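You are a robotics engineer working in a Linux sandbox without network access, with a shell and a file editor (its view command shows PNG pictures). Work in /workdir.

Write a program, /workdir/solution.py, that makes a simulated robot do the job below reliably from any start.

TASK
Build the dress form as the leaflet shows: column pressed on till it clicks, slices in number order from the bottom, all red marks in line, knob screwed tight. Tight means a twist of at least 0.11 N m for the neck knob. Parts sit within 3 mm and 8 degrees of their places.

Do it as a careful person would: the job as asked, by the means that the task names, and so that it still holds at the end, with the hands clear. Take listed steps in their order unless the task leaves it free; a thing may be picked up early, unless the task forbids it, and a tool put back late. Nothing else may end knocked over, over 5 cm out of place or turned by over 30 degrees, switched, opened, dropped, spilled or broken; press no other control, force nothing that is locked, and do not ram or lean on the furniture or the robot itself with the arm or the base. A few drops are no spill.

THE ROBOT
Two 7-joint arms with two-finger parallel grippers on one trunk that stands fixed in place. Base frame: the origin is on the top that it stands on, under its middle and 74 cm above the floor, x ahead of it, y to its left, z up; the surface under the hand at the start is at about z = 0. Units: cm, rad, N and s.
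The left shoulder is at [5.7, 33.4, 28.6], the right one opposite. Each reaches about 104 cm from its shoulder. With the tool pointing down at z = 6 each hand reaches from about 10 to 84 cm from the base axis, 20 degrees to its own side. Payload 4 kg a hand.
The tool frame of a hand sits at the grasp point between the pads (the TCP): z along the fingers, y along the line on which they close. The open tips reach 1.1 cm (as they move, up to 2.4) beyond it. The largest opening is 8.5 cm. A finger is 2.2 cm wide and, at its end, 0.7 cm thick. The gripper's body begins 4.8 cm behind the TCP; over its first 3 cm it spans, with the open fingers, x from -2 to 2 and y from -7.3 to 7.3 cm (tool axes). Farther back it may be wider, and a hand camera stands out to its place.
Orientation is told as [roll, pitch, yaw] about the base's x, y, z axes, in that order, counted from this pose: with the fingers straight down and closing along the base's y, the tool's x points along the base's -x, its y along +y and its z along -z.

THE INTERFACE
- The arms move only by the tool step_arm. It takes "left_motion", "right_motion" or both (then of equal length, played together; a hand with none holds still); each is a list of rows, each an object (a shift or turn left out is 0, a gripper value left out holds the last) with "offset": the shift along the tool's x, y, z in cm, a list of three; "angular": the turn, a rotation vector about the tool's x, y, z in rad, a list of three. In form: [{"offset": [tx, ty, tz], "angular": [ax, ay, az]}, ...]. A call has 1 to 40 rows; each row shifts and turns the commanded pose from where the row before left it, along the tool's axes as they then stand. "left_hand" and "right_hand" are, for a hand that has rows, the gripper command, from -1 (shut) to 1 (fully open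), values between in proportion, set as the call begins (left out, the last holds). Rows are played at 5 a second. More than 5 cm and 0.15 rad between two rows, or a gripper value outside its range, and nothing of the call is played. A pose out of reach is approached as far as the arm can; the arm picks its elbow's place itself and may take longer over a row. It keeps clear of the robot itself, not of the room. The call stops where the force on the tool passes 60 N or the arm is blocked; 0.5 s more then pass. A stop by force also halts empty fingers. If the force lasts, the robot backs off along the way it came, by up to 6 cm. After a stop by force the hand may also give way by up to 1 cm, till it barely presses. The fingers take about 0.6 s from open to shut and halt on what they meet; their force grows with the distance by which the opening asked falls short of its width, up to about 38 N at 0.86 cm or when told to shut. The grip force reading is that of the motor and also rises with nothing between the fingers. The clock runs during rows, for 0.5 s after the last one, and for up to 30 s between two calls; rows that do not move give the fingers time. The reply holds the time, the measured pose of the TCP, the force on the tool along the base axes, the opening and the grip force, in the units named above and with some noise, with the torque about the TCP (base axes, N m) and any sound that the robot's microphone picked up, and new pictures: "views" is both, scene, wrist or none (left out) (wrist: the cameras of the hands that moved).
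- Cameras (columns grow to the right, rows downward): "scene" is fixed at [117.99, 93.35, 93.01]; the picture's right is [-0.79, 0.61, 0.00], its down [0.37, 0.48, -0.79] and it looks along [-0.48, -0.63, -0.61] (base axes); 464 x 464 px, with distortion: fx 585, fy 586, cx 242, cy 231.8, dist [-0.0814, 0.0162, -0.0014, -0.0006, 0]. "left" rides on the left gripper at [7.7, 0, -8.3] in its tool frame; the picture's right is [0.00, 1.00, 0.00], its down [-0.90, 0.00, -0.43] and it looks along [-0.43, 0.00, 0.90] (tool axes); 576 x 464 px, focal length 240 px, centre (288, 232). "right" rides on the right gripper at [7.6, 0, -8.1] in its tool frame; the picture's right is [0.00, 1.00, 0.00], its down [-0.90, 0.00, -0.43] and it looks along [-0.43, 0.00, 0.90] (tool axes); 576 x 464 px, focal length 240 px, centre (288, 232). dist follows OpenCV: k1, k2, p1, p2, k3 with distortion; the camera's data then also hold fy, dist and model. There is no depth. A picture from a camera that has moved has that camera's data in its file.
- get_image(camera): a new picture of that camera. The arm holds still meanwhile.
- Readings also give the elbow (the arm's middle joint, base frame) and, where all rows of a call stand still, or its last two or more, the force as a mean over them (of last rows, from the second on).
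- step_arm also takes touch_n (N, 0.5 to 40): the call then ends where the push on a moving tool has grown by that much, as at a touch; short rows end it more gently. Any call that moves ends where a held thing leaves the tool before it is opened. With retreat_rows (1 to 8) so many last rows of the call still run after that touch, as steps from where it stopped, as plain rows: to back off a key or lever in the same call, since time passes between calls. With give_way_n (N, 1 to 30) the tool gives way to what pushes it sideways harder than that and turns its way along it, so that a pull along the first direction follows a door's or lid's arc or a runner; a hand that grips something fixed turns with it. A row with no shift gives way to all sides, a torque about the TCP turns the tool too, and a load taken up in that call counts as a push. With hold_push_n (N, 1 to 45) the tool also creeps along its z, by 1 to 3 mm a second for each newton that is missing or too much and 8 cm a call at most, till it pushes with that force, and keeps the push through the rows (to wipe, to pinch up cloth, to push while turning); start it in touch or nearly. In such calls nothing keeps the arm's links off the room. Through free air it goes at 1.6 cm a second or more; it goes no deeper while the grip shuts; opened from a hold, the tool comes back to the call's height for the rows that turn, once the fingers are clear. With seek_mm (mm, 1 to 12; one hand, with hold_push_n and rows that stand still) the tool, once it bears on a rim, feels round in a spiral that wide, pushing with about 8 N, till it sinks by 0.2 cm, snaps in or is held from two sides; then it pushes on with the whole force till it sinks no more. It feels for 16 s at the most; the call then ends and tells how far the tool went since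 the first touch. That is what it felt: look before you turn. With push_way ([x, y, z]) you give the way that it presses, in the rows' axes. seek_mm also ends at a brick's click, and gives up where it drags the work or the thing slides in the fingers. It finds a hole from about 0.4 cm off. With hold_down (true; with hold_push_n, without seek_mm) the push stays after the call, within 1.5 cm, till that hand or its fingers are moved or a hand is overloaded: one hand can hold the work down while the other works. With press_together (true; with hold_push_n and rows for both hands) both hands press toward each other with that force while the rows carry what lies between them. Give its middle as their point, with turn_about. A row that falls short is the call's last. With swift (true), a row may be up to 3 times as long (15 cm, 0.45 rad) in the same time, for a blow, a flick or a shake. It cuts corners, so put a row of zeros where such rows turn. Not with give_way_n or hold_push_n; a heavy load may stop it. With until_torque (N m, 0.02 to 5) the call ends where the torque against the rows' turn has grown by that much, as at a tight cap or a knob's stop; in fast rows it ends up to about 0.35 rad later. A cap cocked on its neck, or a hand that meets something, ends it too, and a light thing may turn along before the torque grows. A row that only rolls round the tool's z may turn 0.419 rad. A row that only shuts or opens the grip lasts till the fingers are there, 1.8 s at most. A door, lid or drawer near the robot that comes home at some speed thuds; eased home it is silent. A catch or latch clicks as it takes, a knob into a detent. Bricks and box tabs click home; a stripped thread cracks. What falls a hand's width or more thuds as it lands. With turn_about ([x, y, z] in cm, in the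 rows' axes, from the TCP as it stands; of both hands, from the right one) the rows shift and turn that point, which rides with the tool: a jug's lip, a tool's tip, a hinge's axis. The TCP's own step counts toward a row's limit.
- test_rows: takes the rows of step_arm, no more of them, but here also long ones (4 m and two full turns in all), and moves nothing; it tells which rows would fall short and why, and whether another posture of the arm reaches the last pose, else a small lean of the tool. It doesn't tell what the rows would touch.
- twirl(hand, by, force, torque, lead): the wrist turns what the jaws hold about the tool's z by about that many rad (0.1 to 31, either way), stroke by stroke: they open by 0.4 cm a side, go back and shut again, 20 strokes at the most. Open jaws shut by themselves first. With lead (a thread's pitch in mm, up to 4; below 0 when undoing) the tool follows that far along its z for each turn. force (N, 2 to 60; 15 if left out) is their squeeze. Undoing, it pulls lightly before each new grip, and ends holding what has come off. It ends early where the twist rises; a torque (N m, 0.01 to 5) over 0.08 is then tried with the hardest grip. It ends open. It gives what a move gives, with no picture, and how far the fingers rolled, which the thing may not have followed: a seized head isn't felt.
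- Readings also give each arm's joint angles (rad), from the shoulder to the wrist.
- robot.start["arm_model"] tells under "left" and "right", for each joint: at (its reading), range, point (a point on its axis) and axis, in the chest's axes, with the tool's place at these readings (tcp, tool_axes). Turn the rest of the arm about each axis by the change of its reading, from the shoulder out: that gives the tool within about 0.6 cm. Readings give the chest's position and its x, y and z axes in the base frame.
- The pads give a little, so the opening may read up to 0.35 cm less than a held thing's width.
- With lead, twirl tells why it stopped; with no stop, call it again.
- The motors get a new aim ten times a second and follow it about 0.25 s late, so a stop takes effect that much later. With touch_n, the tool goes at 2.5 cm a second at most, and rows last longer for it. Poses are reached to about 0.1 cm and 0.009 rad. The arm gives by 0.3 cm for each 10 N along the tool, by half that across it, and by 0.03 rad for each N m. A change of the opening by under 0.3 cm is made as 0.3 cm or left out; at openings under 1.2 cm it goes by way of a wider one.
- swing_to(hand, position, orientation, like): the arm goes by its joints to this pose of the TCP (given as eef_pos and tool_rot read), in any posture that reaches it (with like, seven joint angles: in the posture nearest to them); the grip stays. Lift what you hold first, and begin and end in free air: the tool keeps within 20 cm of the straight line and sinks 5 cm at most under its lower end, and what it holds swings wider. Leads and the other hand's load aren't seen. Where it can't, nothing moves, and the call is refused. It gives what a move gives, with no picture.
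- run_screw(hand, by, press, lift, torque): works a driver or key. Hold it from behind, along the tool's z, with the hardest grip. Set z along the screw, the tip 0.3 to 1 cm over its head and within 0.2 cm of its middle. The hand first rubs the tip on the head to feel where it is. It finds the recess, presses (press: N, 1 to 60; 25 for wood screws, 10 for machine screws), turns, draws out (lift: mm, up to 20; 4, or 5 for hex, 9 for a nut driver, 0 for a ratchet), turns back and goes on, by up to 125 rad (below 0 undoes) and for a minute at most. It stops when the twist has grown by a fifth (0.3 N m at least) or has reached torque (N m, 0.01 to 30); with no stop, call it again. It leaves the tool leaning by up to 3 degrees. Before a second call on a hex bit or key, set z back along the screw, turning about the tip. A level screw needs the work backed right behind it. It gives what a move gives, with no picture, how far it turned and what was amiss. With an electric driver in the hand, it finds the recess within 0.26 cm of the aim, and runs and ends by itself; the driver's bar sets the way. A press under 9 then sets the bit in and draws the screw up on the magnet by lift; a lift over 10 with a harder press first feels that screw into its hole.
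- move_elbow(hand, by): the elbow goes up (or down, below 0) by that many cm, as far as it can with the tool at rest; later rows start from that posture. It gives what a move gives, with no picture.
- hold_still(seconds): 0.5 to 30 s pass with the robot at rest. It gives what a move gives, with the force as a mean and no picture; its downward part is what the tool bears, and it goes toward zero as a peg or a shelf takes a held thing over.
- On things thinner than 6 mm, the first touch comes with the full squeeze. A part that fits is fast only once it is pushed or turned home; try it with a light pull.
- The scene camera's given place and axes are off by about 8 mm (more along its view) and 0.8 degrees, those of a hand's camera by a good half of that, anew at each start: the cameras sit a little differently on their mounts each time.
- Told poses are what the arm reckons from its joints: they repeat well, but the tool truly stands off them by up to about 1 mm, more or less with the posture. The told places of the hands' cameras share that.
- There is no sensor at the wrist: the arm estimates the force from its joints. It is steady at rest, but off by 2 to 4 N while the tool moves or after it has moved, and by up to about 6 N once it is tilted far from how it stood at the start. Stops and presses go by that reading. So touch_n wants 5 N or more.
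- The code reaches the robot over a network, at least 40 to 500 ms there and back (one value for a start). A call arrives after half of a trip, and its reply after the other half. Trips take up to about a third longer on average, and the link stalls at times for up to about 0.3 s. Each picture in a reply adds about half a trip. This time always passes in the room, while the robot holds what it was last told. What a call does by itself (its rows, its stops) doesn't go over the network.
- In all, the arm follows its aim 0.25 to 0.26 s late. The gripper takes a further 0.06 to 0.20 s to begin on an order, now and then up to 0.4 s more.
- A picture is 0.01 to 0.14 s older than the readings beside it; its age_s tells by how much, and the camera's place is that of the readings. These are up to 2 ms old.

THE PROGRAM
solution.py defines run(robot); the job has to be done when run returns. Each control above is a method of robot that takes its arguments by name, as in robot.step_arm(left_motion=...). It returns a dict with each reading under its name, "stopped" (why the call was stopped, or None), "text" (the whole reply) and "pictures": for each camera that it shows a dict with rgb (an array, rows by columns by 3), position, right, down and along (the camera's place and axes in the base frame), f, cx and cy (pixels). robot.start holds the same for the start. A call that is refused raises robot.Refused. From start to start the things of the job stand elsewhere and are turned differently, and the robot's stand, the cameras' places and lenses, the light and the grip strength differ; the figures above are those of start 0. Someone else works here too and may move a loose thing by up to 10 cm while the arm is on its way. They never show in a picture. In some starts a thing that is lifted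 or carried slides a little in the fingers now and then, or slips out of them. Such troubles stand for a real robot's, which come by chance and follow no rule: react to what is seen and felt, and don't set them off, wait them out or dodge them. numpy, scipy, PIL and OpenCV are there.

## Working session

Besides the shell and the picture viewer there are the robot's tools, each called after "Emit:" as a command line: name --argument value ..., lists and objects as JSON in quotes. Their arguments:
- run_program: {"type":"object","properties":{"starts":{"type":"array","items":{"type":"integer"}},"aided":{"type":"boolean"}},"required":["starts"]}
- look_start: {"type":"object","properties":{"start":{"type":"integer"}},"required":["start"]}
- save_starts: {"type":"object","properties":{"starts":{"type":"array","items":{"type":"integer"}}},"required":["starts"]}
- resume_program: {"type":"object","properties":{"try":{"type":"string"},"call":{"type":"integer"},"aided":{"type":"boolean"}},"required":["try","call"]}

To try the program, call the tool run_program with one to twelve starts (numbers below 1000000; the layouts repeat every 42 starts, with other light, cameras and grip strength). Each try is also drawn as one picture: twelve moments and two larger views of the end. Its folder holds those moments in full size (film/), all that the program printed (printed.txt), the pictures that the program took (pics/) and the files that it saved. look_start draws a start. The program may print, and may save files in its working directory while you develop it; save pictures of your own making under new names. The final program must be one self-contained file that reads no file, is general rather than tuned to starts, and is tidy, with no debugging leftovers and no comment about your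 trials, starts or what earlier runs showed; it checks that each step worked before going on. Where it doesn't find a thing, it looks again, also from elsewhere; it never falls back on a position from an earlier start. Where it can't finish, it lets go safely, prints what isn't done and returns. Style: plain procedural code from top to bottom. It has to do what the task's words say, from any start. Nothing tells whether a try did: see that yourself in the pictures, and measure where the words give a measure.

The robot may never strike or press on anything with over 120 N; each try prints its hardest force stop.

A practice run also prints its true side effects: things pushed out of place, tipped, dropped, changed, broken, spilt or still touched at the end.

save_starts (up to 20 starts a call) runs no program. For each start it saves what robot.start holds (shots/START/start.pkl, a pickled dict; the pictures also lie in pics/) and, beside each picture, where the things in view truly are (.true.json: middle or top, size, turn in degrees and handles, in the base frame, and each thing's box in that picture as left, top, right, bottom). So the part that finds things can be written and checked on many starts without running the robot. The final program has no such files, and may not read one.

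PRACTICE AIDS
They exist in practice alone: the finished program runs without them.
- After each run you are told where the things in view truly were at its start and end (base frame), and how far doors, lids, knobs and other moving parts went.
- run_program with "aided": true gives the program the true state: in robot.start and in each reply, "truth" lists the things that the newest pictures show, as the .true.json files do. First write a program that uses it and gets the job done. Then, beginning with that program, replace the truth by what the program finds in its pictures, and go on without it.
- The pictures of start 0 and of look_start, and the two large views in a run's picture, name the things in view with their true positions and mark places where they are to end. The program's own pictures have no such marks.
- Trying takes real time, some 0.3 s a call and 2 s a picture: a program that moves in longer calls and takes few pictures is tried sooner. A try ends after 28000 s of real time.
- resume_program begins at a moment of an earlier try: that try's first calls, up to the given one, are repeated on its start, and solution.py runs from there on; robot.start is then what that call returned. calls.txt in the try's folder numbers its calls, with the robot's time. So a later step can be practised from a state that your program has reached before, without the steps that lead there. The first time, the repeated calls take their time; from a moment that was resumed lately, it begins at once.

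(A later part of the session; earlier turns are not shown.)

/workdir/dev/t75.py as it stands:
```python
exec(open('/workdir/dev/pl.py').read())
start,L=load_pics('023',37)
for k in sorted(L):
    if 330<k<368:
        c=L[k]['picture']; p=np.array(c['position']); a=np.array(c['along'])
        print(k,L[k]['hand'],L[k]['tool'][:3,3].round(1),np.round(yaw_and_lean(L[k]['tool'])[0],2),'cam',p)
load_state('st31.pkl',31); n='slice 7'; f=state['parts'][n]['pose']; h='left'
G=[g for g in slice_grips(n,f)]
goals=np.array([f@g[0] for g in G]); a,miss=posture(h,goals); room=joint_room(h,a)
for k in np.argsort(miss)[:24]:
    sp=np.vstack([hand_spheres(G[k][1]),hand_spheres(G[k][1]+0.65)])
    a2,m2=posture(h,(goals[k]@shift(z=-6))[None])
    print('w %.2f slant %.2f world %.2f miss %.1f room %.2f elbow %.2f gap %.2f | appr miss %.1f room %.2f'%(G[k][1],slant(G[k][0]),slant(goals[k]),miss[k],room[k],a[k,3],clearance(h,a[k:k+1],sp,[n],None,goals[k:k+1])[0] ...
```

```bash
cd /workdir/dev; cat p8_build.py p9_knob.py
```

```text
# ---------------------------------------------------------------- taking and putting down

IN_HAND, SLID = (0.15, 0.05, 0.1, 0.02, 0.02, 0.03), (0.5, 0.05, 0.5, 0.03, 0.22, 0.06)
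KNOB_SLID = (0.5, 0.05, 0.5, 0.02, 0.02, 0.02)
ON_STACK, ASKEW = (0.13, 0.13, 0.03, 0.004, 0.004, 0.03), (0.4, 0.4, 0.35, 0.1, 0.1, 0.12)
KNOB_REACH, TENON_WIDTH = 61.5, 0.98


def close_on(hand, goal, width, opening, back):
    """Goes in with open fingers and shuts them. Tells whether they hold this width; if not, goes the way back."""
    move(hand, [shift(*3 * back) @ goal], opening, rest=1)
    move(hand, [goal], stride=0.5, touch_n=8)
    if apart(tool(hand), goal)[0] < 0.27:
        move(hand, [], 0.0, rest=3)
        trace("   shut", width_of(hand), width, state["reply"][hand + "_grip_force"], (tool(hand) - goal)[:3, 3] * 10, state["reply"][hand + "_ft_force"])  #D
        if max(0.35, width - 0.5) < width_of(hand) < width + 0.25:
            return True
        move(hand, [shift(*0.8 * back) @ aim(hand)], opening, stride=0.2)
    trace("   close_on failed", (tool(hand) - goal)[:3, 3] * 10, said()[:200])  #D
    move(hand, [shift(*APPROACH * back) @ goal], stride=2)
    return False


def take_hold(name, hand, frame, grip, width, opening):
    """Looks at a part once more and shuts the fingers on it. Tells whether they hold it."""
    take_turn(hand)
    if travel(hand, frame @ grip @ shift(z=-APPROACH), FULL_OPENING, rest=2):
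        views = [photograph(hand)]
        seen = fit(name, frame, views, (0.2, 0.2, 0.03, 0.01, 0.01, 0.05))
        way = [seen @ grip @ shift(z=-back) for back in (4, 2, 0)] + [raised(seen @ grip, by) for by in (2, 4.5, 7)]
        trace("pick", name, hand, show(seen), apart(seen, frame)[0], likeness(name, seen, views), "slant", slant(grip), "open", opening - width)  #D
        if (likeness(name, seen, views) > 0.4 and apart(seen, frame)[0] < 0.6
                and is_clear(hand, way, hand_spheres(opening), [name])):
            state["parts"][name]["pose"] = seen
            if close_on(hand, seen @ grip, width, opening, -(seen @ grip)[:3, 2]):
                in_hand = inverse(tool(hand)) @ seen
                state["load"][hand] = (name, shift(y=(inverse(grip) - in_hand)[1, 3]) @ in_hand)
                return True
            look_again(round_about(name)[:2], 22)
    return False


def pick(name, plan):
    """Takes a part as planned and lifts it. Tells whether the hand holds it."""
    _, hand, frame, grip, width, opening, _ = plan
    if take_hold(name, hand, frame, grip, width, opening):
        state["parts"][name].update(pose=None, score=0.0)
        move(hand, [raised(aim(hand), by) for by in (0.7, 1.7, 3.5, 7)])
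    if not holds(hand):
        state["failed"].append(frame @ grip)
    return holds(hand)


def look_in_hand(hand, views):
    """Notes how the part sits in the fingers. Tells whether the views show it."""
    name, in_hand = state["load"][hand]
    frame, score = refit(name, tool(hand) @ in_hand, views, IN_HAND, KNOB_SLID if name == "knob" else SLID,
                         tool(hand)[:3, :3])
    change = inverse(tool(hand)) @ frame @ inverse(in_hand)  #D
    trace("   in hand", (inverse(tool(hand)) @ frame - in_hand)[:3, 3] * 10, rotation_vector(change[:3, :3]) * 1000, score)  #D
    if score > 0.35:
        state["load"][hand] = (name, inverse(tool(hand)) @ frame)
    return score > 0.35


def let_go(hand):
    """Opens the fingers a little and draws them off the part."""
    name, in_hand = state["load"][hand]
    state["parts"][name].update(pose=tool(hand) @ in_hand, score=0.5)
    state["load"][hand] = None
    move(hand, [], min(FULL_OPENING, width_of(hand) + 1.3), rest=3)
    move(hand, [aim(hand) @ shift(z=-by) for by in (0.7, 1.7, 3.2, 5)])


def free_spots(name, avoided):
    """Places on the mat with room round them, and a cost for each."""
    spots = plan_grid(state["mat"], MAT_HALF[0] - 5, MAT_HALF[1] - 11, 2.0, MAT_TOP).reshape(-1, 3)
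    others = obstacles([name, "mat", "table", "leaflet"]) + [block(frame, *disc(2, -2, 2)) for frame in avoided]
    room = np.min([block_distance(one, spots + 0.6 * UP) for one in others], axis=0) - SHAPES[name]["blocks"][0][0]
    from_foot = np.linalg.norm(spots - state["axis"][:3, 3], axis=1)
    cost = (np.maximum(0, 3 - room) + 50 * (room < 0.5) + 0.25 * np.maximum(0, 18 - from_foot)
            + 0.05 * np.linalg.norm(spots[:, :2] - (50, 0), axis=1))
    chosen = np.argsort(cost)[:40]
    return spots[chosen], cost[chosen]


def place_to_put(hand, avoided):
    """The pose in which the held part can best be put down and taken again, or None."""
    name, in_hand = state["load"][hand]
    axes, (spots, spot_costs) = resting_axes(name, inverse(in_hand)), free_spots(name, avoided)
    fall, fingers = overhang(axes, name, inverse(in_hand), width_of(hand)), hand_spheres(width_of(hand) + 1.3)
    options = []
    for yaw in np.arange(12) * math.pi / 6:
        frames = np.array([lowered(name, spot, turn(z=yaw) @ axes) for spot in spots])
        goals = raised(frames @ inverse(in_hand), fall)
        costs = spot_costs + ease(hand, goals, fingers, least=-0.15) + effort(hand, goals)
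        for stage in (raised(goals, 5), goals @ shift(z=-5)):
            costs += ease(hand, stage, fingers) / 2
        if np.isfinite(costs.min()):
            state["parts"][name]["pose"] = frames[np.argmin(costs)]
            options.append((costs.min() + min([plan[0] for plan in grip_plans(name)] + [40]), frames[np.argmin(costs)]))
            state["parts"][name]["pose"] = None
    trace("   places", len(options), "fall", fall)  #D
    return raised(min(options, key=lambda option: option[0])[1], fall) if options else None


def put_down(hand):
    """Sets the held part on a free place of the mat. Tells whether it did."""
    avoided = []
    for tries_left in range(5, -1, -1):
        frame = place_to_put(hand, avoided) if holds(hand) else None
        if frame is None:
            break
        avoided.append(frame)
        if travel(hand, raised(frame @ inverse(state["load"][hand][1]), 5), rest=2):
            look_in_hand(hand, [photograph(hand)])
            goal = frame @ inverse(state["load"][hand][1])
            way = [raised(goal, 3), raised(goal, 1), goal @ shift(z=-2.5), goal @ shift(z=-5)]
            if is_clear(hand, way, hand_spheres(width_of(hand) + 1.3)):
                move(hand, [raised(goal, 2.2)])
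                move(hand, [raised(goal, -0.15)], stride=0.3, touch_n=6)
                trace("put down", show(frame), bool(state["reply"]["stopped"]), (tool(hand) - goal)[:3, 3] * 10, state["reply"][hand + "_ft_force"])  #D
                if holds(hand) and ((tool(hand) - goal)[2, 3] < 0.8 or tries_left < 3):
                    let_go(hand)
                    return True
                move(hand, [raised(goal, 5)])
    return False


def make_room(name):
    """Moves the nearest loose neighbour of a part aside. Tells whether it did."""
    gaps = {one: np.linalg.norm(middle_of(one) - middle_of(name)) for one in loose_parts() if one != name}
    for neighbour in sorted(gaps, key=gaps.get)[:4]:
        plans = grip_plans(neighbour) if gaps[neighbour] < 16 and confirm(neighbour, close_views(neighbour)) else []
        trace("make room", name, neighbour, len(plans))  #D
        if plans and pick(neighbour, plans[0]):
            return put_down(plans[0][1])
    return False


def way_into_reach():
    """The free way toward the nearer shoulder that a foot needs for its knob to be in reach, or None."""
    foot = state["parts"]["foot"]["pose"]
    inward = min(((arm["points"][0] - foot[:3, 3]) * (1, 1, 0) for arm in state["arm"].values()), key=np.linalg.norm)
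    rim, way = carry(foot, np.c_[oval(4.8, 4.8, 4.8), np.full(48, 0.6)]), None
    for by in np.arange(1, min(state["leeway"], np.linalg.norm(inward) - KNOB_REACH) + 0.01, 0.25):
        if any(block_distance(one, rim + by * unit(inward)).min() < 0.5 for one in obstacles(["foot", "mat", "table"])):
            break
        way = by * unit(inward)
    return way


def shift_foot(way):
    """Carries the foot this short way by its tenon, after which it is to be looked at again."""
    foot = state["parts"]["foot"]
    foot["built"], state["leeway"] = False, state["leeway"] - 1
    grips = np.array([grip_at((0, 0, 1.9), spin, 0, 0, TENON_WIDTH) for spin in (0, math.pi)])
    costs = np.array([ease(hand, foot["pose"] @ grips, hand_spheres(3), ["foot"]) + effort(hand, foot["pose"] @ grips)
                      for hand in HANDS])
    h, k = np.unravel_index(np.argmin(costs), costs.shape)
    hand = HANDS[h]
    trace("shift foot", way, costs)  #D
    if np.isfinite(costs.min()) and take_hold("foot", hand, foot["pose"], grips[k], TENON_WIDTH, 3):
        state["leeway"] -= np.linalg.norm(way) - 1
        goal = shift(*way) @ aim(hand)
        if move(hand, [raised(aim(hand), 0.5), raised(goal, 0.5)], stride=0.5, rest=1):
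            move(hand, [raised(goal, -0.1)], stride=0.2, touch_n=6)
        if holds(hand):
            let_go(hand)


# ---------------------------------------------------------------- mounting

ENGAGEMENT = {"column": 1.4, "neck": 3.1, "collar": 1.1, "knob": 0.8}
OFFSETS = ((0, 0), (0, 0), (0.12, 0), (-0.12, 0), (0, 0.12), (0, -0.12))


def look_at_stack(views):
    """Notes where the top of the stack is, or that its top part is to be sought. Tells whether the views show it."""
    below = last_built()
    part = state["parts"][below]
    frame, score = refit(below, part["pose"], views, ON_STACK, (0.5, 0.5, 0.03, 0.004, 0.004, 0.12), enough=0.7)
    trace("   stack", below, show(frame), (frame - part["pose"])[:3, 3] * 10, score, "off axis", (frame - state["axis"])[:2, 3] * 10)  #D
    if score > 0.35:
        part["pose"] = level((*frame[:2, 3], part["pose"][2, 3]), heading(frame))
        if below in ORDER[:3]:
            seen = raised(part["pose"], (state["axis"] - part["pose"])[2, 3])
            state["axis"] = blend(state["axis"], seen, 0.4 if apart(state["axis"], seen)[0] < 0.3 else 1)
    elif below != "column":
        part.update(score=0.0, built=False)
    return score > 0.35


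def line_up(hand, spin):
    """Brings the held part over the stack and looks at both. Tells the tool's pose that seats it, or None."""
    name, in_hand = state["load"][hand]
    if not travel(hand, hover(seat_of(name) @ turn(z=spin) @ inverse(in_hand)), rest=2):
        return None
    views = [photograph(hand)]
    if not (look_in_hand(hand, views) and look_at_stack(views)):
        return None
    goal = seat_of(name) @ turn(z=spin) @ inverse(state["load"][hand][1])
    fingers = hand_spheres(width_of(hand))
    return goal if np.isfinite(ease(hand, goal[None], fingers, [name], -0.25)[0]) else None


def straightening(name):
    """The small shift and turn that take up a slice's play toward the foot's axis and mark."""
    seat = seat_of(name)
    way = np.clip((state["axis"] - seat)[:2, 3], -0.1, 0.1)
    by = np.clip(wrap(heading(state["axis"]) - heading(seat)), -0.02, 0.02)
    return shift(*way) @ seat @ turn(z=by) @ inverse(seat) if name in SLICES[1:] else np.eye(4)


def lower_on(hand, goal):
    """Lowers the held part till it bears. Tells how far the tool stays above the goal."""
    name = state["load"][hand][0]
    depth = ENGAGEMENT.get(name, PEG_HEIGHT)
    above = raised(goal, depth + 0.35)
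    move(hand, [raised(above, 1.5), above], rest=1)
    miss = (above - tool(hand))[:3, 3] * (1, 1, 0)
    if np.linalg.norm(miss) > 0.05:
        move(hand, [shift(*0.7 * miss) @ aim(hand)], rest=1)
    start = aim(hand)
    trace("   steer", miss * 10, (tool(hand) - above)[:3, 3] * 10)  #D
    if holds(hand):
        move(hand, [raised(start, -0.35 - 0.6 * depth), straightening(name) @ raised(start, -depth - 0.45)],
             stride=0.2, touch_n=8)
    trace("   down", (tool(hand) - goal)[:3, 3] * 10, bool(state["reply"]["stopped"]), state["reply"][hand + "_ft_force"])  #D
    if holds(hand) and name != "knob" and (tool(hand) - goal)[2, 3] > 0.3:
        move(hand, [], rest=10, hold_push_n=10, seek_mm=3)
        trace("   seek", (tool(hand) - goal)[:3, 3] * 10, state["reply"][hand + "_ft_force"], said()[:200])  #D
    return (tool(hand) - goal)[2, 3]


def clicked():
    return "snap" in state["heard"] or "click" in state["heard"]


def press_column(hand):
    """Presses on the column's head with shut fingertips between its pegs, harder and harder till it clicks."""
    head = seat_of("column") @ shift(z=SHAPES["column"]["height"])
    goals = np.array([head @ grip_at((0, 0, 0), side * math.pi / 2, 0, 0, 0) for side in (-1, 1)])
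    goal = goals[np.argmin(ease(hand, goals, hand_spheres(0), ["column"]) + effort(hand, goals))]
    if travel(hand, raised(goal, 3), 0.0, rest=3):
        move(hand, [raised(goal, PEG_HEIGHT + 0.6)], rest=1)
        move(hand, [raised(goal, -0.3)], stride=0.3, touch_n=8)
        trace("   touch", (tool(hand) - goal)[:3, 3] * 10, state["reply"][hand + "_ft_force"])  #D
        for push in (20, 32, 45):
            if not clicked():
                move(hand, [], rest=12, hold_push_n=push)
                trace("   press", push, (tool(hand) - goal)[:3, 3] * 10, state["reply"][hand + "_ft_force"])  #D
        move(hand, [raised(tool(hand), 3)], stride=1)


def note_seated(name):
    """Notes a part as built if it is at its seat, upright and with its mark in line. Tells whether it is."""
    part, seat = state["parts"][name], seat_of(name)
    off, turned = (part["pose"] - seat)[:3, 3], abs(wrap(heading(part["pose"]) - heading(seat)))
    sits = (part["score"] > 0.35 and np.linalg.norm(off[:2]) < 0.35 and abs(off[2]) < 0.25
            and tilt(part["pose"]) < 0.07 and (name in ANY_WAY_ROUND or turned < 0.12))
    if np.linalg.norm(off[:2]) < 3: trace("   placed" if sits else "   NOT PLACED", show(part["pose"]), off * 10, part["score"])  #D
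    if (clicked() and np.linalg.norm(off) < 2) if name == "column" else sits:
        part.update(pose=level((*part["pose"][:2, 3], seat[2, 3]), heading(part["pose"])) if sits else seat, built=True)
    return part["built"]


def check_seat(hand, name, seat, goal):
    """Looks at a part that was let go on the stack and notes whether it sits there."""
    if not travel(hand, hover(goal), FULL_OPENING, rest=2):
        look_at(seat[:3, 3], 17, [hand])
    frame, score = refit(name, seat, [photograph(hand)], ON_STACK, ASKEW, enough=0.55)
    state["parts"][name].update(pose=frame, score=score)
    note_seated(name)


def mount(hand):
    """Sets the held part on the stack, trying a little to each side where it doesn't sink home."""
    name, in_hand = state["load"][hand]
    costs = seating_costs(hand, name, inverse(in_hand)[None], width_of(hand))[0]
    spin = np.argmin(costs + effort(hand, seats(name) @ inverse(in_hand))) * math.pi / 4
    for offset in OFFSETS:
        goal = line_up(hand, spin) if holds(hand) else None
        if goal is None:
            return
        if lower_on(hand, shift(*offset) @ goal) < (0.6 if name == "column" else 0.3) and holds(hand):
            seat = seat_of(name) @ turn(z=spin)
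            let_go(hand)
            if name == "column" and not clicked():
                press_column(hand)
            check_seat(hand, name, seat, goal)
            return
        move(hand, [raised(aim(hand), 3)], stride=1)


# ---------------------------------------------------------------- screwing the knob on

KNOB_GRIP = grip_at((0, 0, ROUND_GRIPS["knob"][0]), 0, 0, 0.55, ROUND_GRIPS["knob"][1])
BRACE_RISE, PITCH_MM, TWIST = 12.0, 1.0, 0.2


def bracing_plan(hand):
    """How this hand can hold the top slice from the side while the other turns the knob, or None.

    Tells the tool's pose, the width held and the elbow's swivel.
    """
    half_width, front, back = SLICE_SIZES[len(SLICES)]
    options = np.array([(quarter, lean, swivel) for quarter in range(4) for swivel in (0, -0.8, 0.8, -1.6, 1.6)
                        for lean in (1.57, -1.57, -1.48, -1.39)])
    widths = np.where(options[:, 0] % 2, 2 * half_width, front + back)
    goals = np.array([state["parts"][SLICES[-1]]["pose"] @ shift(0, (back - front) / 2 * (1 - quarter % 2), 0.25)
                      @ turn(z=quarter * math.pi / 2) @ shift(-0.8 * np.sign(lean))
                      @ grip_at((0, 0, 0), 0, lean, 0, width, 1.1 * np.sign(lean))
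                      for (quarter, lean, _), width in zip(options, widths)])
    skip, spheres = ORDER[-6:], hand_spheres(6.0)
    costs = 0.8 * (options[:, 0] % 2) + 0.1 * np.abs(options[:, 2]) + setbacks(goals)
    for stage in (raised(goals, BRACE_RISE), goals):
        angles, miss = posture(hand, stage, options[:, 2])
        room = joint_room(hand, angles)
        gaps = clearance(hand, angles, spheres, skip, parked_joints(other(hand)), stage)
        across = np.maximum(0, angles[:, 0] * (1 if hand == "right" else -1) - 0.9)
        costs += np.where((miss < 0.15) & (room > 0.07) & (gaps > 1.0),
                          2 * np.maximum(0, 0.3 - room) + 0.3 * np.maximum(0, 2.5 - gaps) + 3 * across, np.inf)
    turning = posture(other(hand), seats("knob") @ KNOB_GRIP)[0]
    gaps = np.min([clearance(hand, angles, spheres, skip, theirs, goals) for theirs in turning], axis=0)
    costs += np.where(gaps > 0.5, 0.6 * np.maximum(0, 2.5 - gaps), np.inf)
    k = np.argmin(costs)
    trace("bracing plan", hand, costs[k], options[k], gaps[k])  #D
    return (goals[k], widths[k], options[k, 2]) if np.isfinite(costs[k]) else None


def brace(hand):
    """Takes hold of the top slice from the side, so that the slices don't turn with the knob. Tells whether it did."""
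    goal, width, swivel = state["braces"][hand]
    park(other(hand))
    park(hand)
    if any(swing(hand, raised(goal, BRACE_RISE + more), swivel) for more in (0, 5, 10)):
        move(hand, [raised(goal, 6)], FULL_OPENING, rest=1)
        trace("brace", hand, joints(hand), apart(tool(hand), raised(goal, 6)))  #D
        arrived = apart(tool(hand), raised(goal, 6))[0] < 0.5
        if arrived and close_on(hand, goal, width, min(FULL_OPENING, width + 2.5), UP):
            state["bracing"] = hand
            return True
        move(hand, [raised(goal, BRACE_RISE)])
        park(hand)
    state["failed"].append(goal)
    return False


def unbrace():
    """Lets go of the top slice and takes that hand away."""
    hand, state["bracing"] = state["bracing"], None
    if hand:
        move(hand, [], min(FULL_OPENING, width_of(hand) + 2.5), rest=5)
        move(hand, [raised(aim(hand), by) for by in (0.5, 1.5, 3, 6, BRACE_RISE)])
        park(hand)


def pull_on(hand):
    """The upward force on a hand."""
    return state["reply"][hand + "_ft_force"][2]


def roll_of(hand, angles):
    """The last joint's angle, counted the way that tightens a right-hand thread."""
    arm = state["arm"][hand]
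    return angles[..., 6] * np.sign(arm["axes"][6] @ arm["tool"][:3, 2])


def start_thread(hand):
    """Sets the held knob on the stud and turns it on a little. Tells whether it then stands a light pull."""
    grip = inverse(state["load"][hand][1])
    rolls = roll_of(hand, posture(hand, seats("knob") @ grip)[0])
    spin = np.argmin(seating_costs(hand, "knob", grip[None], width_of(hand))[0] + 0.7 * rolls) * math.pi / 4
    for offset in OFFSETS:
        goal = line_up(hand, spin) if holds(hand) else None
        if goal is None:
            break
        lower_on(hand, shift(*offset) @ goal)
        axis, by = shift(*offset) @ seat_of("knob"), np.clip(2.7 - roll_of(hand, joints(hand)), 0.2, 4.6)
        move(hand, [axis @ turn(z=-step) @ inverse(axis) @ aim(hand) for step in np.arange(0.14, by, 0.14)],
             rest=1, hold_push_n=5)
        trace("   first turn", by, joints(hand), (tool(hand) - goal)[:3, 3] * 10, state["reply"][hand + "_ft_force"], said()[:200])  #D
        move(hand, [raised(aim(hand), 0.2)], rest=2)
        bearing, before = tool(hand), pull_on(other(hand))
        for _ in range(5):
            move(hand, [raised(aim(hand), 0.3)], stride=0.15, rest=2)
            trace("   pull", (tool(hand) - bearing)[:3, 3] * 10, state["reply"][hand + "_ft_force"], pull_on(other(hand)) - before, said()[:200])  #D
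            if holds(hand) and pull_on(other(hand)) - before > 2.0:
                move(hand, [bearing], stride=0.3)
                return True
    return False


def knob_gap(hand):
    """Looks at the knob from above and aslant. Tells how far it stands above its seat, or None where it isn't there."""
    seat = seat_of("knob")
    views = [look_at(seat[:3, 3] + UP, 15, [hand], leans=leans) for leans in ((0, 0.2), (0.6, 0.8, 1.0))]
    views = [view for view in views if view]
    frame = fit("knob", raised(seat, 0.25), views, (0.2, 0.2, 0.3, 0.005, 0.005, 0.01))
    score = match("knob", frame, views)
    trace("   knob", show(frame), (frame - seat)[:3, 3] * 10, score)  #D
    state["parts"]["knob"].update(pose=frame, score=score)
    return (frame - seat)[2, 3] if score > 0.35 else None


def tighten(hand):
    """Turns the knob down its thread. Tells whether the twist has risen to what it should be."""
    grip = raised(seat_of("knob") @ KNOB_GRIP, 0.25)[:3, 3]
    for _ in range(5):
        move(hand, [], ROUND_GRIPS["knob"][1] + 0.9, rest=3)
        move(hand, [tool_at(grip, yaw_and_lean(tool(hand))[0])], stride=0.5, rest=1)
        command(hand, "twirl", hand=hand, by=31, force=20, torque=TWIST, lead=PITCH_MM)
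        trace("   twirl", joints(hand)[[2, 6]], (tool(hand)[:3, 3] - grip) * 10, width_of(hand), width_of(other(hand)), said()[:250])  #D
        tight = "rose to the torque" in state["reply"]["text"]
        if tight:
            break
    move(hand, [raised(aim(hand), by) for by in (0.7, 1.7, 3.2, 5)])
    return tight


def reach_knob(hand):
    """Brings the open hand over the knob on the stud. Tells whether it got there."""
    goals = raised(seats("knob") @ KNOB_GRIP, 4)
    best = np.argmin(ease(hand, goals, hand_spheres(FULL_OPENING)) + effort(hand, goals))
    return travel(hand, goals[best], FULL_OPENING, rest=1)


def screw_on(hand):
    """Screws the knob on while the other hand holds the top slice, and notes whether it is down and tight."""
    knob = state["parts"]["knob"]
    if brace(other(hand)) and (start_thread(hand) if holds(hand) else reach_knob(hand)):
        state["load"][hand] = None
        knob["pose"] = raised(seat_of("knob"), 0.5)
        for _ in range(2):
            tight, gap = tighten(hand), knob_gap(hand)
            knob["built"] = tight and gap is not None and gap < 0.35
            if knob["built"] or gap is None or not reach_knob(hand):
                break
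    park(hand)
    unbrace()


# ---------------------------------------------------------------- the job

def work_on(name):
    """Takes a part one step on: to its seat, or upright onto the mat. Tells whether the work can go on."""
    if name == "column" and way_into_reach() is not None:
        shift_foot(way_into_reach())
        return True
    if not (find(name) or find(name)):
        return False
    frame = state["parts"][name]["pose"]
    if name == "foot":
        note_foot()
        return True
    if name == "knob":
        state["braces"] = {hand: bracing_plan(hand) for hand in HANDS}
        turners = [hand for hand in HANDS if state["braces"][other(hand)]]
        if not turners:
            return False
        if apart(frame, seat_of(name))[0] < 1.0 and tilt(frame) < 0.25:
            screw_on(turners[0])
            return True
    elif note_seated(name):
        return True
    if name == "collar" and abs(frame[2, 3] - POST_TOP) < 0.2 and tilt(frame) < 0.05:
        state["fixtures"]["post"] = block(frame, *disc(0.6, -POST_TOP, 0))
    plans = grip_plans(name)
    if not plans:
        make_room(name)
    elif pick(name, plans[0]):
        hand, final = plans[0][1], plans[0][6]
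        if final:
            (screw_on if name == "knob" else mount)(hand)
        if holds(hand):
            put_down(hand)
    return not any(holds(hand) for hand in HANDS)


def stand_back():
    """Sets down what the hands still hold, on a free place or else where they are, and takes them away."""
    for hand in filter(holds, HANDS):
        if not put_down(hand) and holds(hand):
            move(hand, [raised(aim(hand), -aim(hand)[2, 3])], stride=0.4, touch_n=6)
        if holds(hand):
            let_go(hand)
    for hand in HANDS:
        park(hand)


def missing():
    return [name for name in ORDER if not state["parts"][name]["built"]]


def run(robot):
    set_up(robot)
    try:  #D
        build()  #D
    finally:  #D
        import pickle  #D
        pickle.dump((robot.start, state["views"]), open("log.pkl", "wb"))  #D
        pickle.dump(state["trail"], open("trail.pkl", "wb"))  #D


def build():  #D
    tries = dict.fromkeys(ORDER, 0)
    going = survey()
    while going and missing() and tries[missing()[0]] < 14:
        tries[missing()[0]] += 1
        going = work_on(missing()[0])
    stand_back()
    print("Not in place: " + ", ".join(missing()) if missing() else "The dress form is built and its knob is tight.")
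```

```bash
cd /workdir/dev; OMP_NUM_THREADS=1 python3 t75.py 2>&1 | tail -26; cat p1b_shapes.py | head -80
```

```text
365 right [28.3  7.9  8.4] -2.45 cam [36.22 16.06  9.02]
367 right [20.7  7.6 10.6] 2.09 cam [23.97  2.02 19.91]
w 4.29 slant 0.80 world 0.82 miss 0.0 room 0.40 elbow 0.65 gap -0.20 | appr miss 0.0 room 0.54
w 4.29 slant 0.80 world 0.82 miss 0.0 room 0.39 elbow 0.64 gap -0.07 | appr miss 0.0 room 0.54
w 4.29 slant 0.80 world 0.82 miss 0.0 room 0.39 elbow 0.64 gap 0.07 | appr miss 0.0 room 0.54
w 4.29 slant 0.80 world 0.82 miss 0.0 room 0.40 elbow 0.65 gap -0.20 | appr miss 0.0 room 0.54
w 4.29 slant 0.80 world 0.82 miss 0.0 room 0.39 elbow 0.64 gap -0.07 | appr miss 0.0 room 0.54
w 4.29 slant 0.80 world 0.82 miss 0.0 room 0.39 elbow 0.64 gap 0.07 | appr miss 0.0 room 0.53
w 4.29 slant 0.55 world 0.63 miss 20.5 room -0.10 elbow 0.15 gap -5.29 | appr miss 40.7 room -0.10
w 4.29 slant 0.55 world 0.63 miss 20.7 room -0.10 elbow 0.15 gap -5.33 | appr miss 40.5 room -0.10
w 4.29 slant 0.55 world 0.63 miss 20.9 room -0.10 elbow 0.15 gap -5.43 | appr miss 40.0 room -0.10
w 4.29 slant 0.55 world 0.63 miss 21.0 room -0.10 elbow 0.15 gap -5.48 | appr miss 39.8 room -0.10
w 4.29 slant 0.55 world 0.63 miss 21.3 room -0.10 elbow 0.15 gap -5.58 | appr miss 39.3 room -0.10
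w 4.29 slant 0.55 world 0.63 miss 21.4 room -0.10 elbow 0.15 gap -5.63 | appr miss 39.1 room -0.10
w 3.29 slant 0.30 world 0.75 miss 76.1 room -1.61 elbow 2.80 gap -6.13 | appr miss 86.8 room -2.86
w 3.29 slant 0.30 world 0.75 miss 76.1 room -1.62 elbow 2.80 gap -6.19 | appr miss 86.9 room -2.87
w 6.28 slant 0.30 world 0.75 miss 79.0 room -1.29 elbow 2.80 gap -2.65 | appr miss 81.1 room -2.72
w 6.28 slant 0.30 world 0.75 miss 79.1 room -1.29 elbow 2.80 gap -2.62 | appr miss 81.0 room -2.71
w 6.28 slant 0.30 world 0.75 miss 80.1 room -1.26 elbow 2.80 gap -2.19 | appr miss 80.3 room -2.69
w 6.28 slant 0.30 world 0.75 miss 80.2 room -1.26 elbow 2.80 gap -2.16 | appr miss 80.1 room -2.68
w 6.28 slant 0.30 world 0.75 miss 81.3 room -1.22 elbow 2.80 gap -1.75 | appr miss 79.5 room -2.66
w 6.28 slant 0.30 world 0.75 miss 81.5 room -1.22 elbow 2.80 gap -1.72 | appr miss 79.3 room -2.65
w 6.28 slant 0.80 world 0.36 miss 92.0 room -0.69 elbow 0.15 gap -13.83 | appr miss 110.3 room -1.09
w 6.28 slant 0.80 world 0.36 miss 92.3 room -0.69 elbow 0.15 gap -14.00 | appr miss 110.6 room -1.10
w 6.28 slant 0.80 world 0.36 miss 92.8 room -0.70 elbow 0.15 gap -14.23 | appr miss 111.3 room -3.33
w 6.28 slant 0.80 world 0.36 miss 93.1 room -0.71 elbow 0.15 gap -14.40 | appr miss 111.6 room -3.32


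# ---------------------------------------------------------------- the parts' shapes
# A part's frame has its origin under its middle, z up its axis and its red mark toward -y.

MAT_HALF, MAT_TOP, POST_TOP = (15.0, 41.0), 1.2, 2.18
SLICE_THICKNESS, PEG_OFFSET, PEG_HEIGHT, STUD_TOP = 1.2, 1.3, 0.7, 4.3
SLICE_SIZES = {  # half width, depth in front of the pegs, depth behind them
    1: (4.08, 2.39, 2.69), 2: (4.38, 2.53, 3.00), 3: (4.18, 2.58, 2.73), 4: (3.84, 2.44, 2.39),
    5: (3.39, 2.23, 2.09), 6: (2.98, 2.04, 1.88), 7: (3.14, 2.25, 2.04), 8: (3.38, 2.59, 2.18),
    9: (3.63, 3.08, 2.34), 10: (3.78, 3.28, 2.45), 11: (3.93, 2.79, 2.48), 12: (4.28, 2.25, 2.29),
    13: (4.58, 1.79, 2.00), 14: (3.28, 1.54, 1.69)}
SLICES = [f"slice {number}" for number in SLICE_SIZES]


def oval(half_width, front, back, power=2.0, count=48):
    angle = (np.arange(count) + 0.5) * 2 * math.pi / count
    cos, sin = np.cos(angle), np.sin(angle)
    radius = (np.abs(cos) ** power + np.abs(sin) ** power) ** (-1 / power)
    return np.c_[half_width * radius * cos, np.where(sin < 0, front, back) * radius * sin]


def rectangle(half_x, half_y, count=6):
    share = np.linspace(-1, 1, count, endpoint=False)
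    side = np.r_[np.c_[np.ones(count), share], np.c_[-share, np.ones(count)]]
    return np.r_[side, -side] * (half_x, half_y)


def loft(section, profile, x=0.0, y=0.0, weight=1.0):
    """The edges of a solid whose section is scaled along a profile of (scale, height).

    Each row holds a point, the edge's direction, the normals of its two faces and a weight.
    """
    profile = np.array(profile, float)
    fine = [profile[:1]]
    for low, high in zip(profile, profile[1:]):
        fine.append(np.linspace(low, high, 2 + int(abs(high[1] - low[1]) / 0.35))[1:])
    rings = np.array([np.c_[section * scale + (x, y), np.full(len(section), z)] for scale, z in np.vstack(fine)])
    rise, ahead = np.diff(rings, axis=0), np.roll(rings, -1, axis=1) - rings
    around = ahead + np.roll(ahead, 1, axis=1)
    bands = unit(np.cross(around[:-1] + around[1:], rise))
    cap = np.tile(UP, (1, len(section), 1))
    facets = unit(np.cross(ahead[:-1] + ahead[1:], rise))
    rims = np.concatenate([rings, unit(around), np.r_[-cap, bands], np.r_[bands, cap]], axis=2)
    seams = np.concatenate([rings[:-1] + rise / 2, unit(rise), np.roll(facets, 1, axis=1), facets], axis=2)
    edges = np.r_[rims.reshape(-1, 12), seams.reshape(-1, 12)]
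    return np.c_[edges, np.full(len(edges), weight)]


def lathe(profile, count=40, **where):
    return loft(oval(1, 1, 1, count=count), profile, **where)


def pegs(height):
    profile = [(0.35, height), (0.35, height + PEG_HEIGHT - 0.1), (0.27, height + PEG_HEIGHT)]
    return [lathe(profile, 16, x=side * PEG_OFFSET, weight=0.3) for side in (-1, 1)]


def shape(solids, height, blocks, cores=()):
    """A part: its edges, the height at which the next part sits, prisms round it and prisms inside it."""
    edges = np.vstack(solids)
    return {"edges": edges, "height": height, "blocks": blocks, "cores": cores,
            "skin": edges[np.linspace(0, len(edges) - 1, 70).astype(int), :3]}


def disc(radius, bottom, top):
    return radius, radius, bottom, top, radius


def slice_shape(number):
    half_width, front, back = SLICE_SIZES[number]
    body = loft(oval(half_width, front, back, 2.35, 96), [(1, 0), (1, SLICE_THICKNESS)])
    body[body[:, 2] < 0.01, 12] = 0.3
    deep = max(front, back)
    plate = (half_width, deep, 0, SLICE_THICKNESS, 0.9 * deep)
    core = (half_width - 0.3, min(front, back) - 0.15, 0.05, SLICE_THICKNESS - 0.05, min(front, back) - 0.15)
    if number == 14:
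        stud = lathe([(0.3, SLICE_THICKNESS), (0.3, STUD_TOP)], 16, weight=0.3)
        return shape([body, stud], SLICE_THICKNESS, [plate, disc(0.3, 0, STUD_TOP)], [core])
    return shape([body] + pegs(SLICE_THICKNESS), SLICE_THICKNESS, [plate, (1.65, 0.38, 0, 1.9, 0.38)], [core])
```

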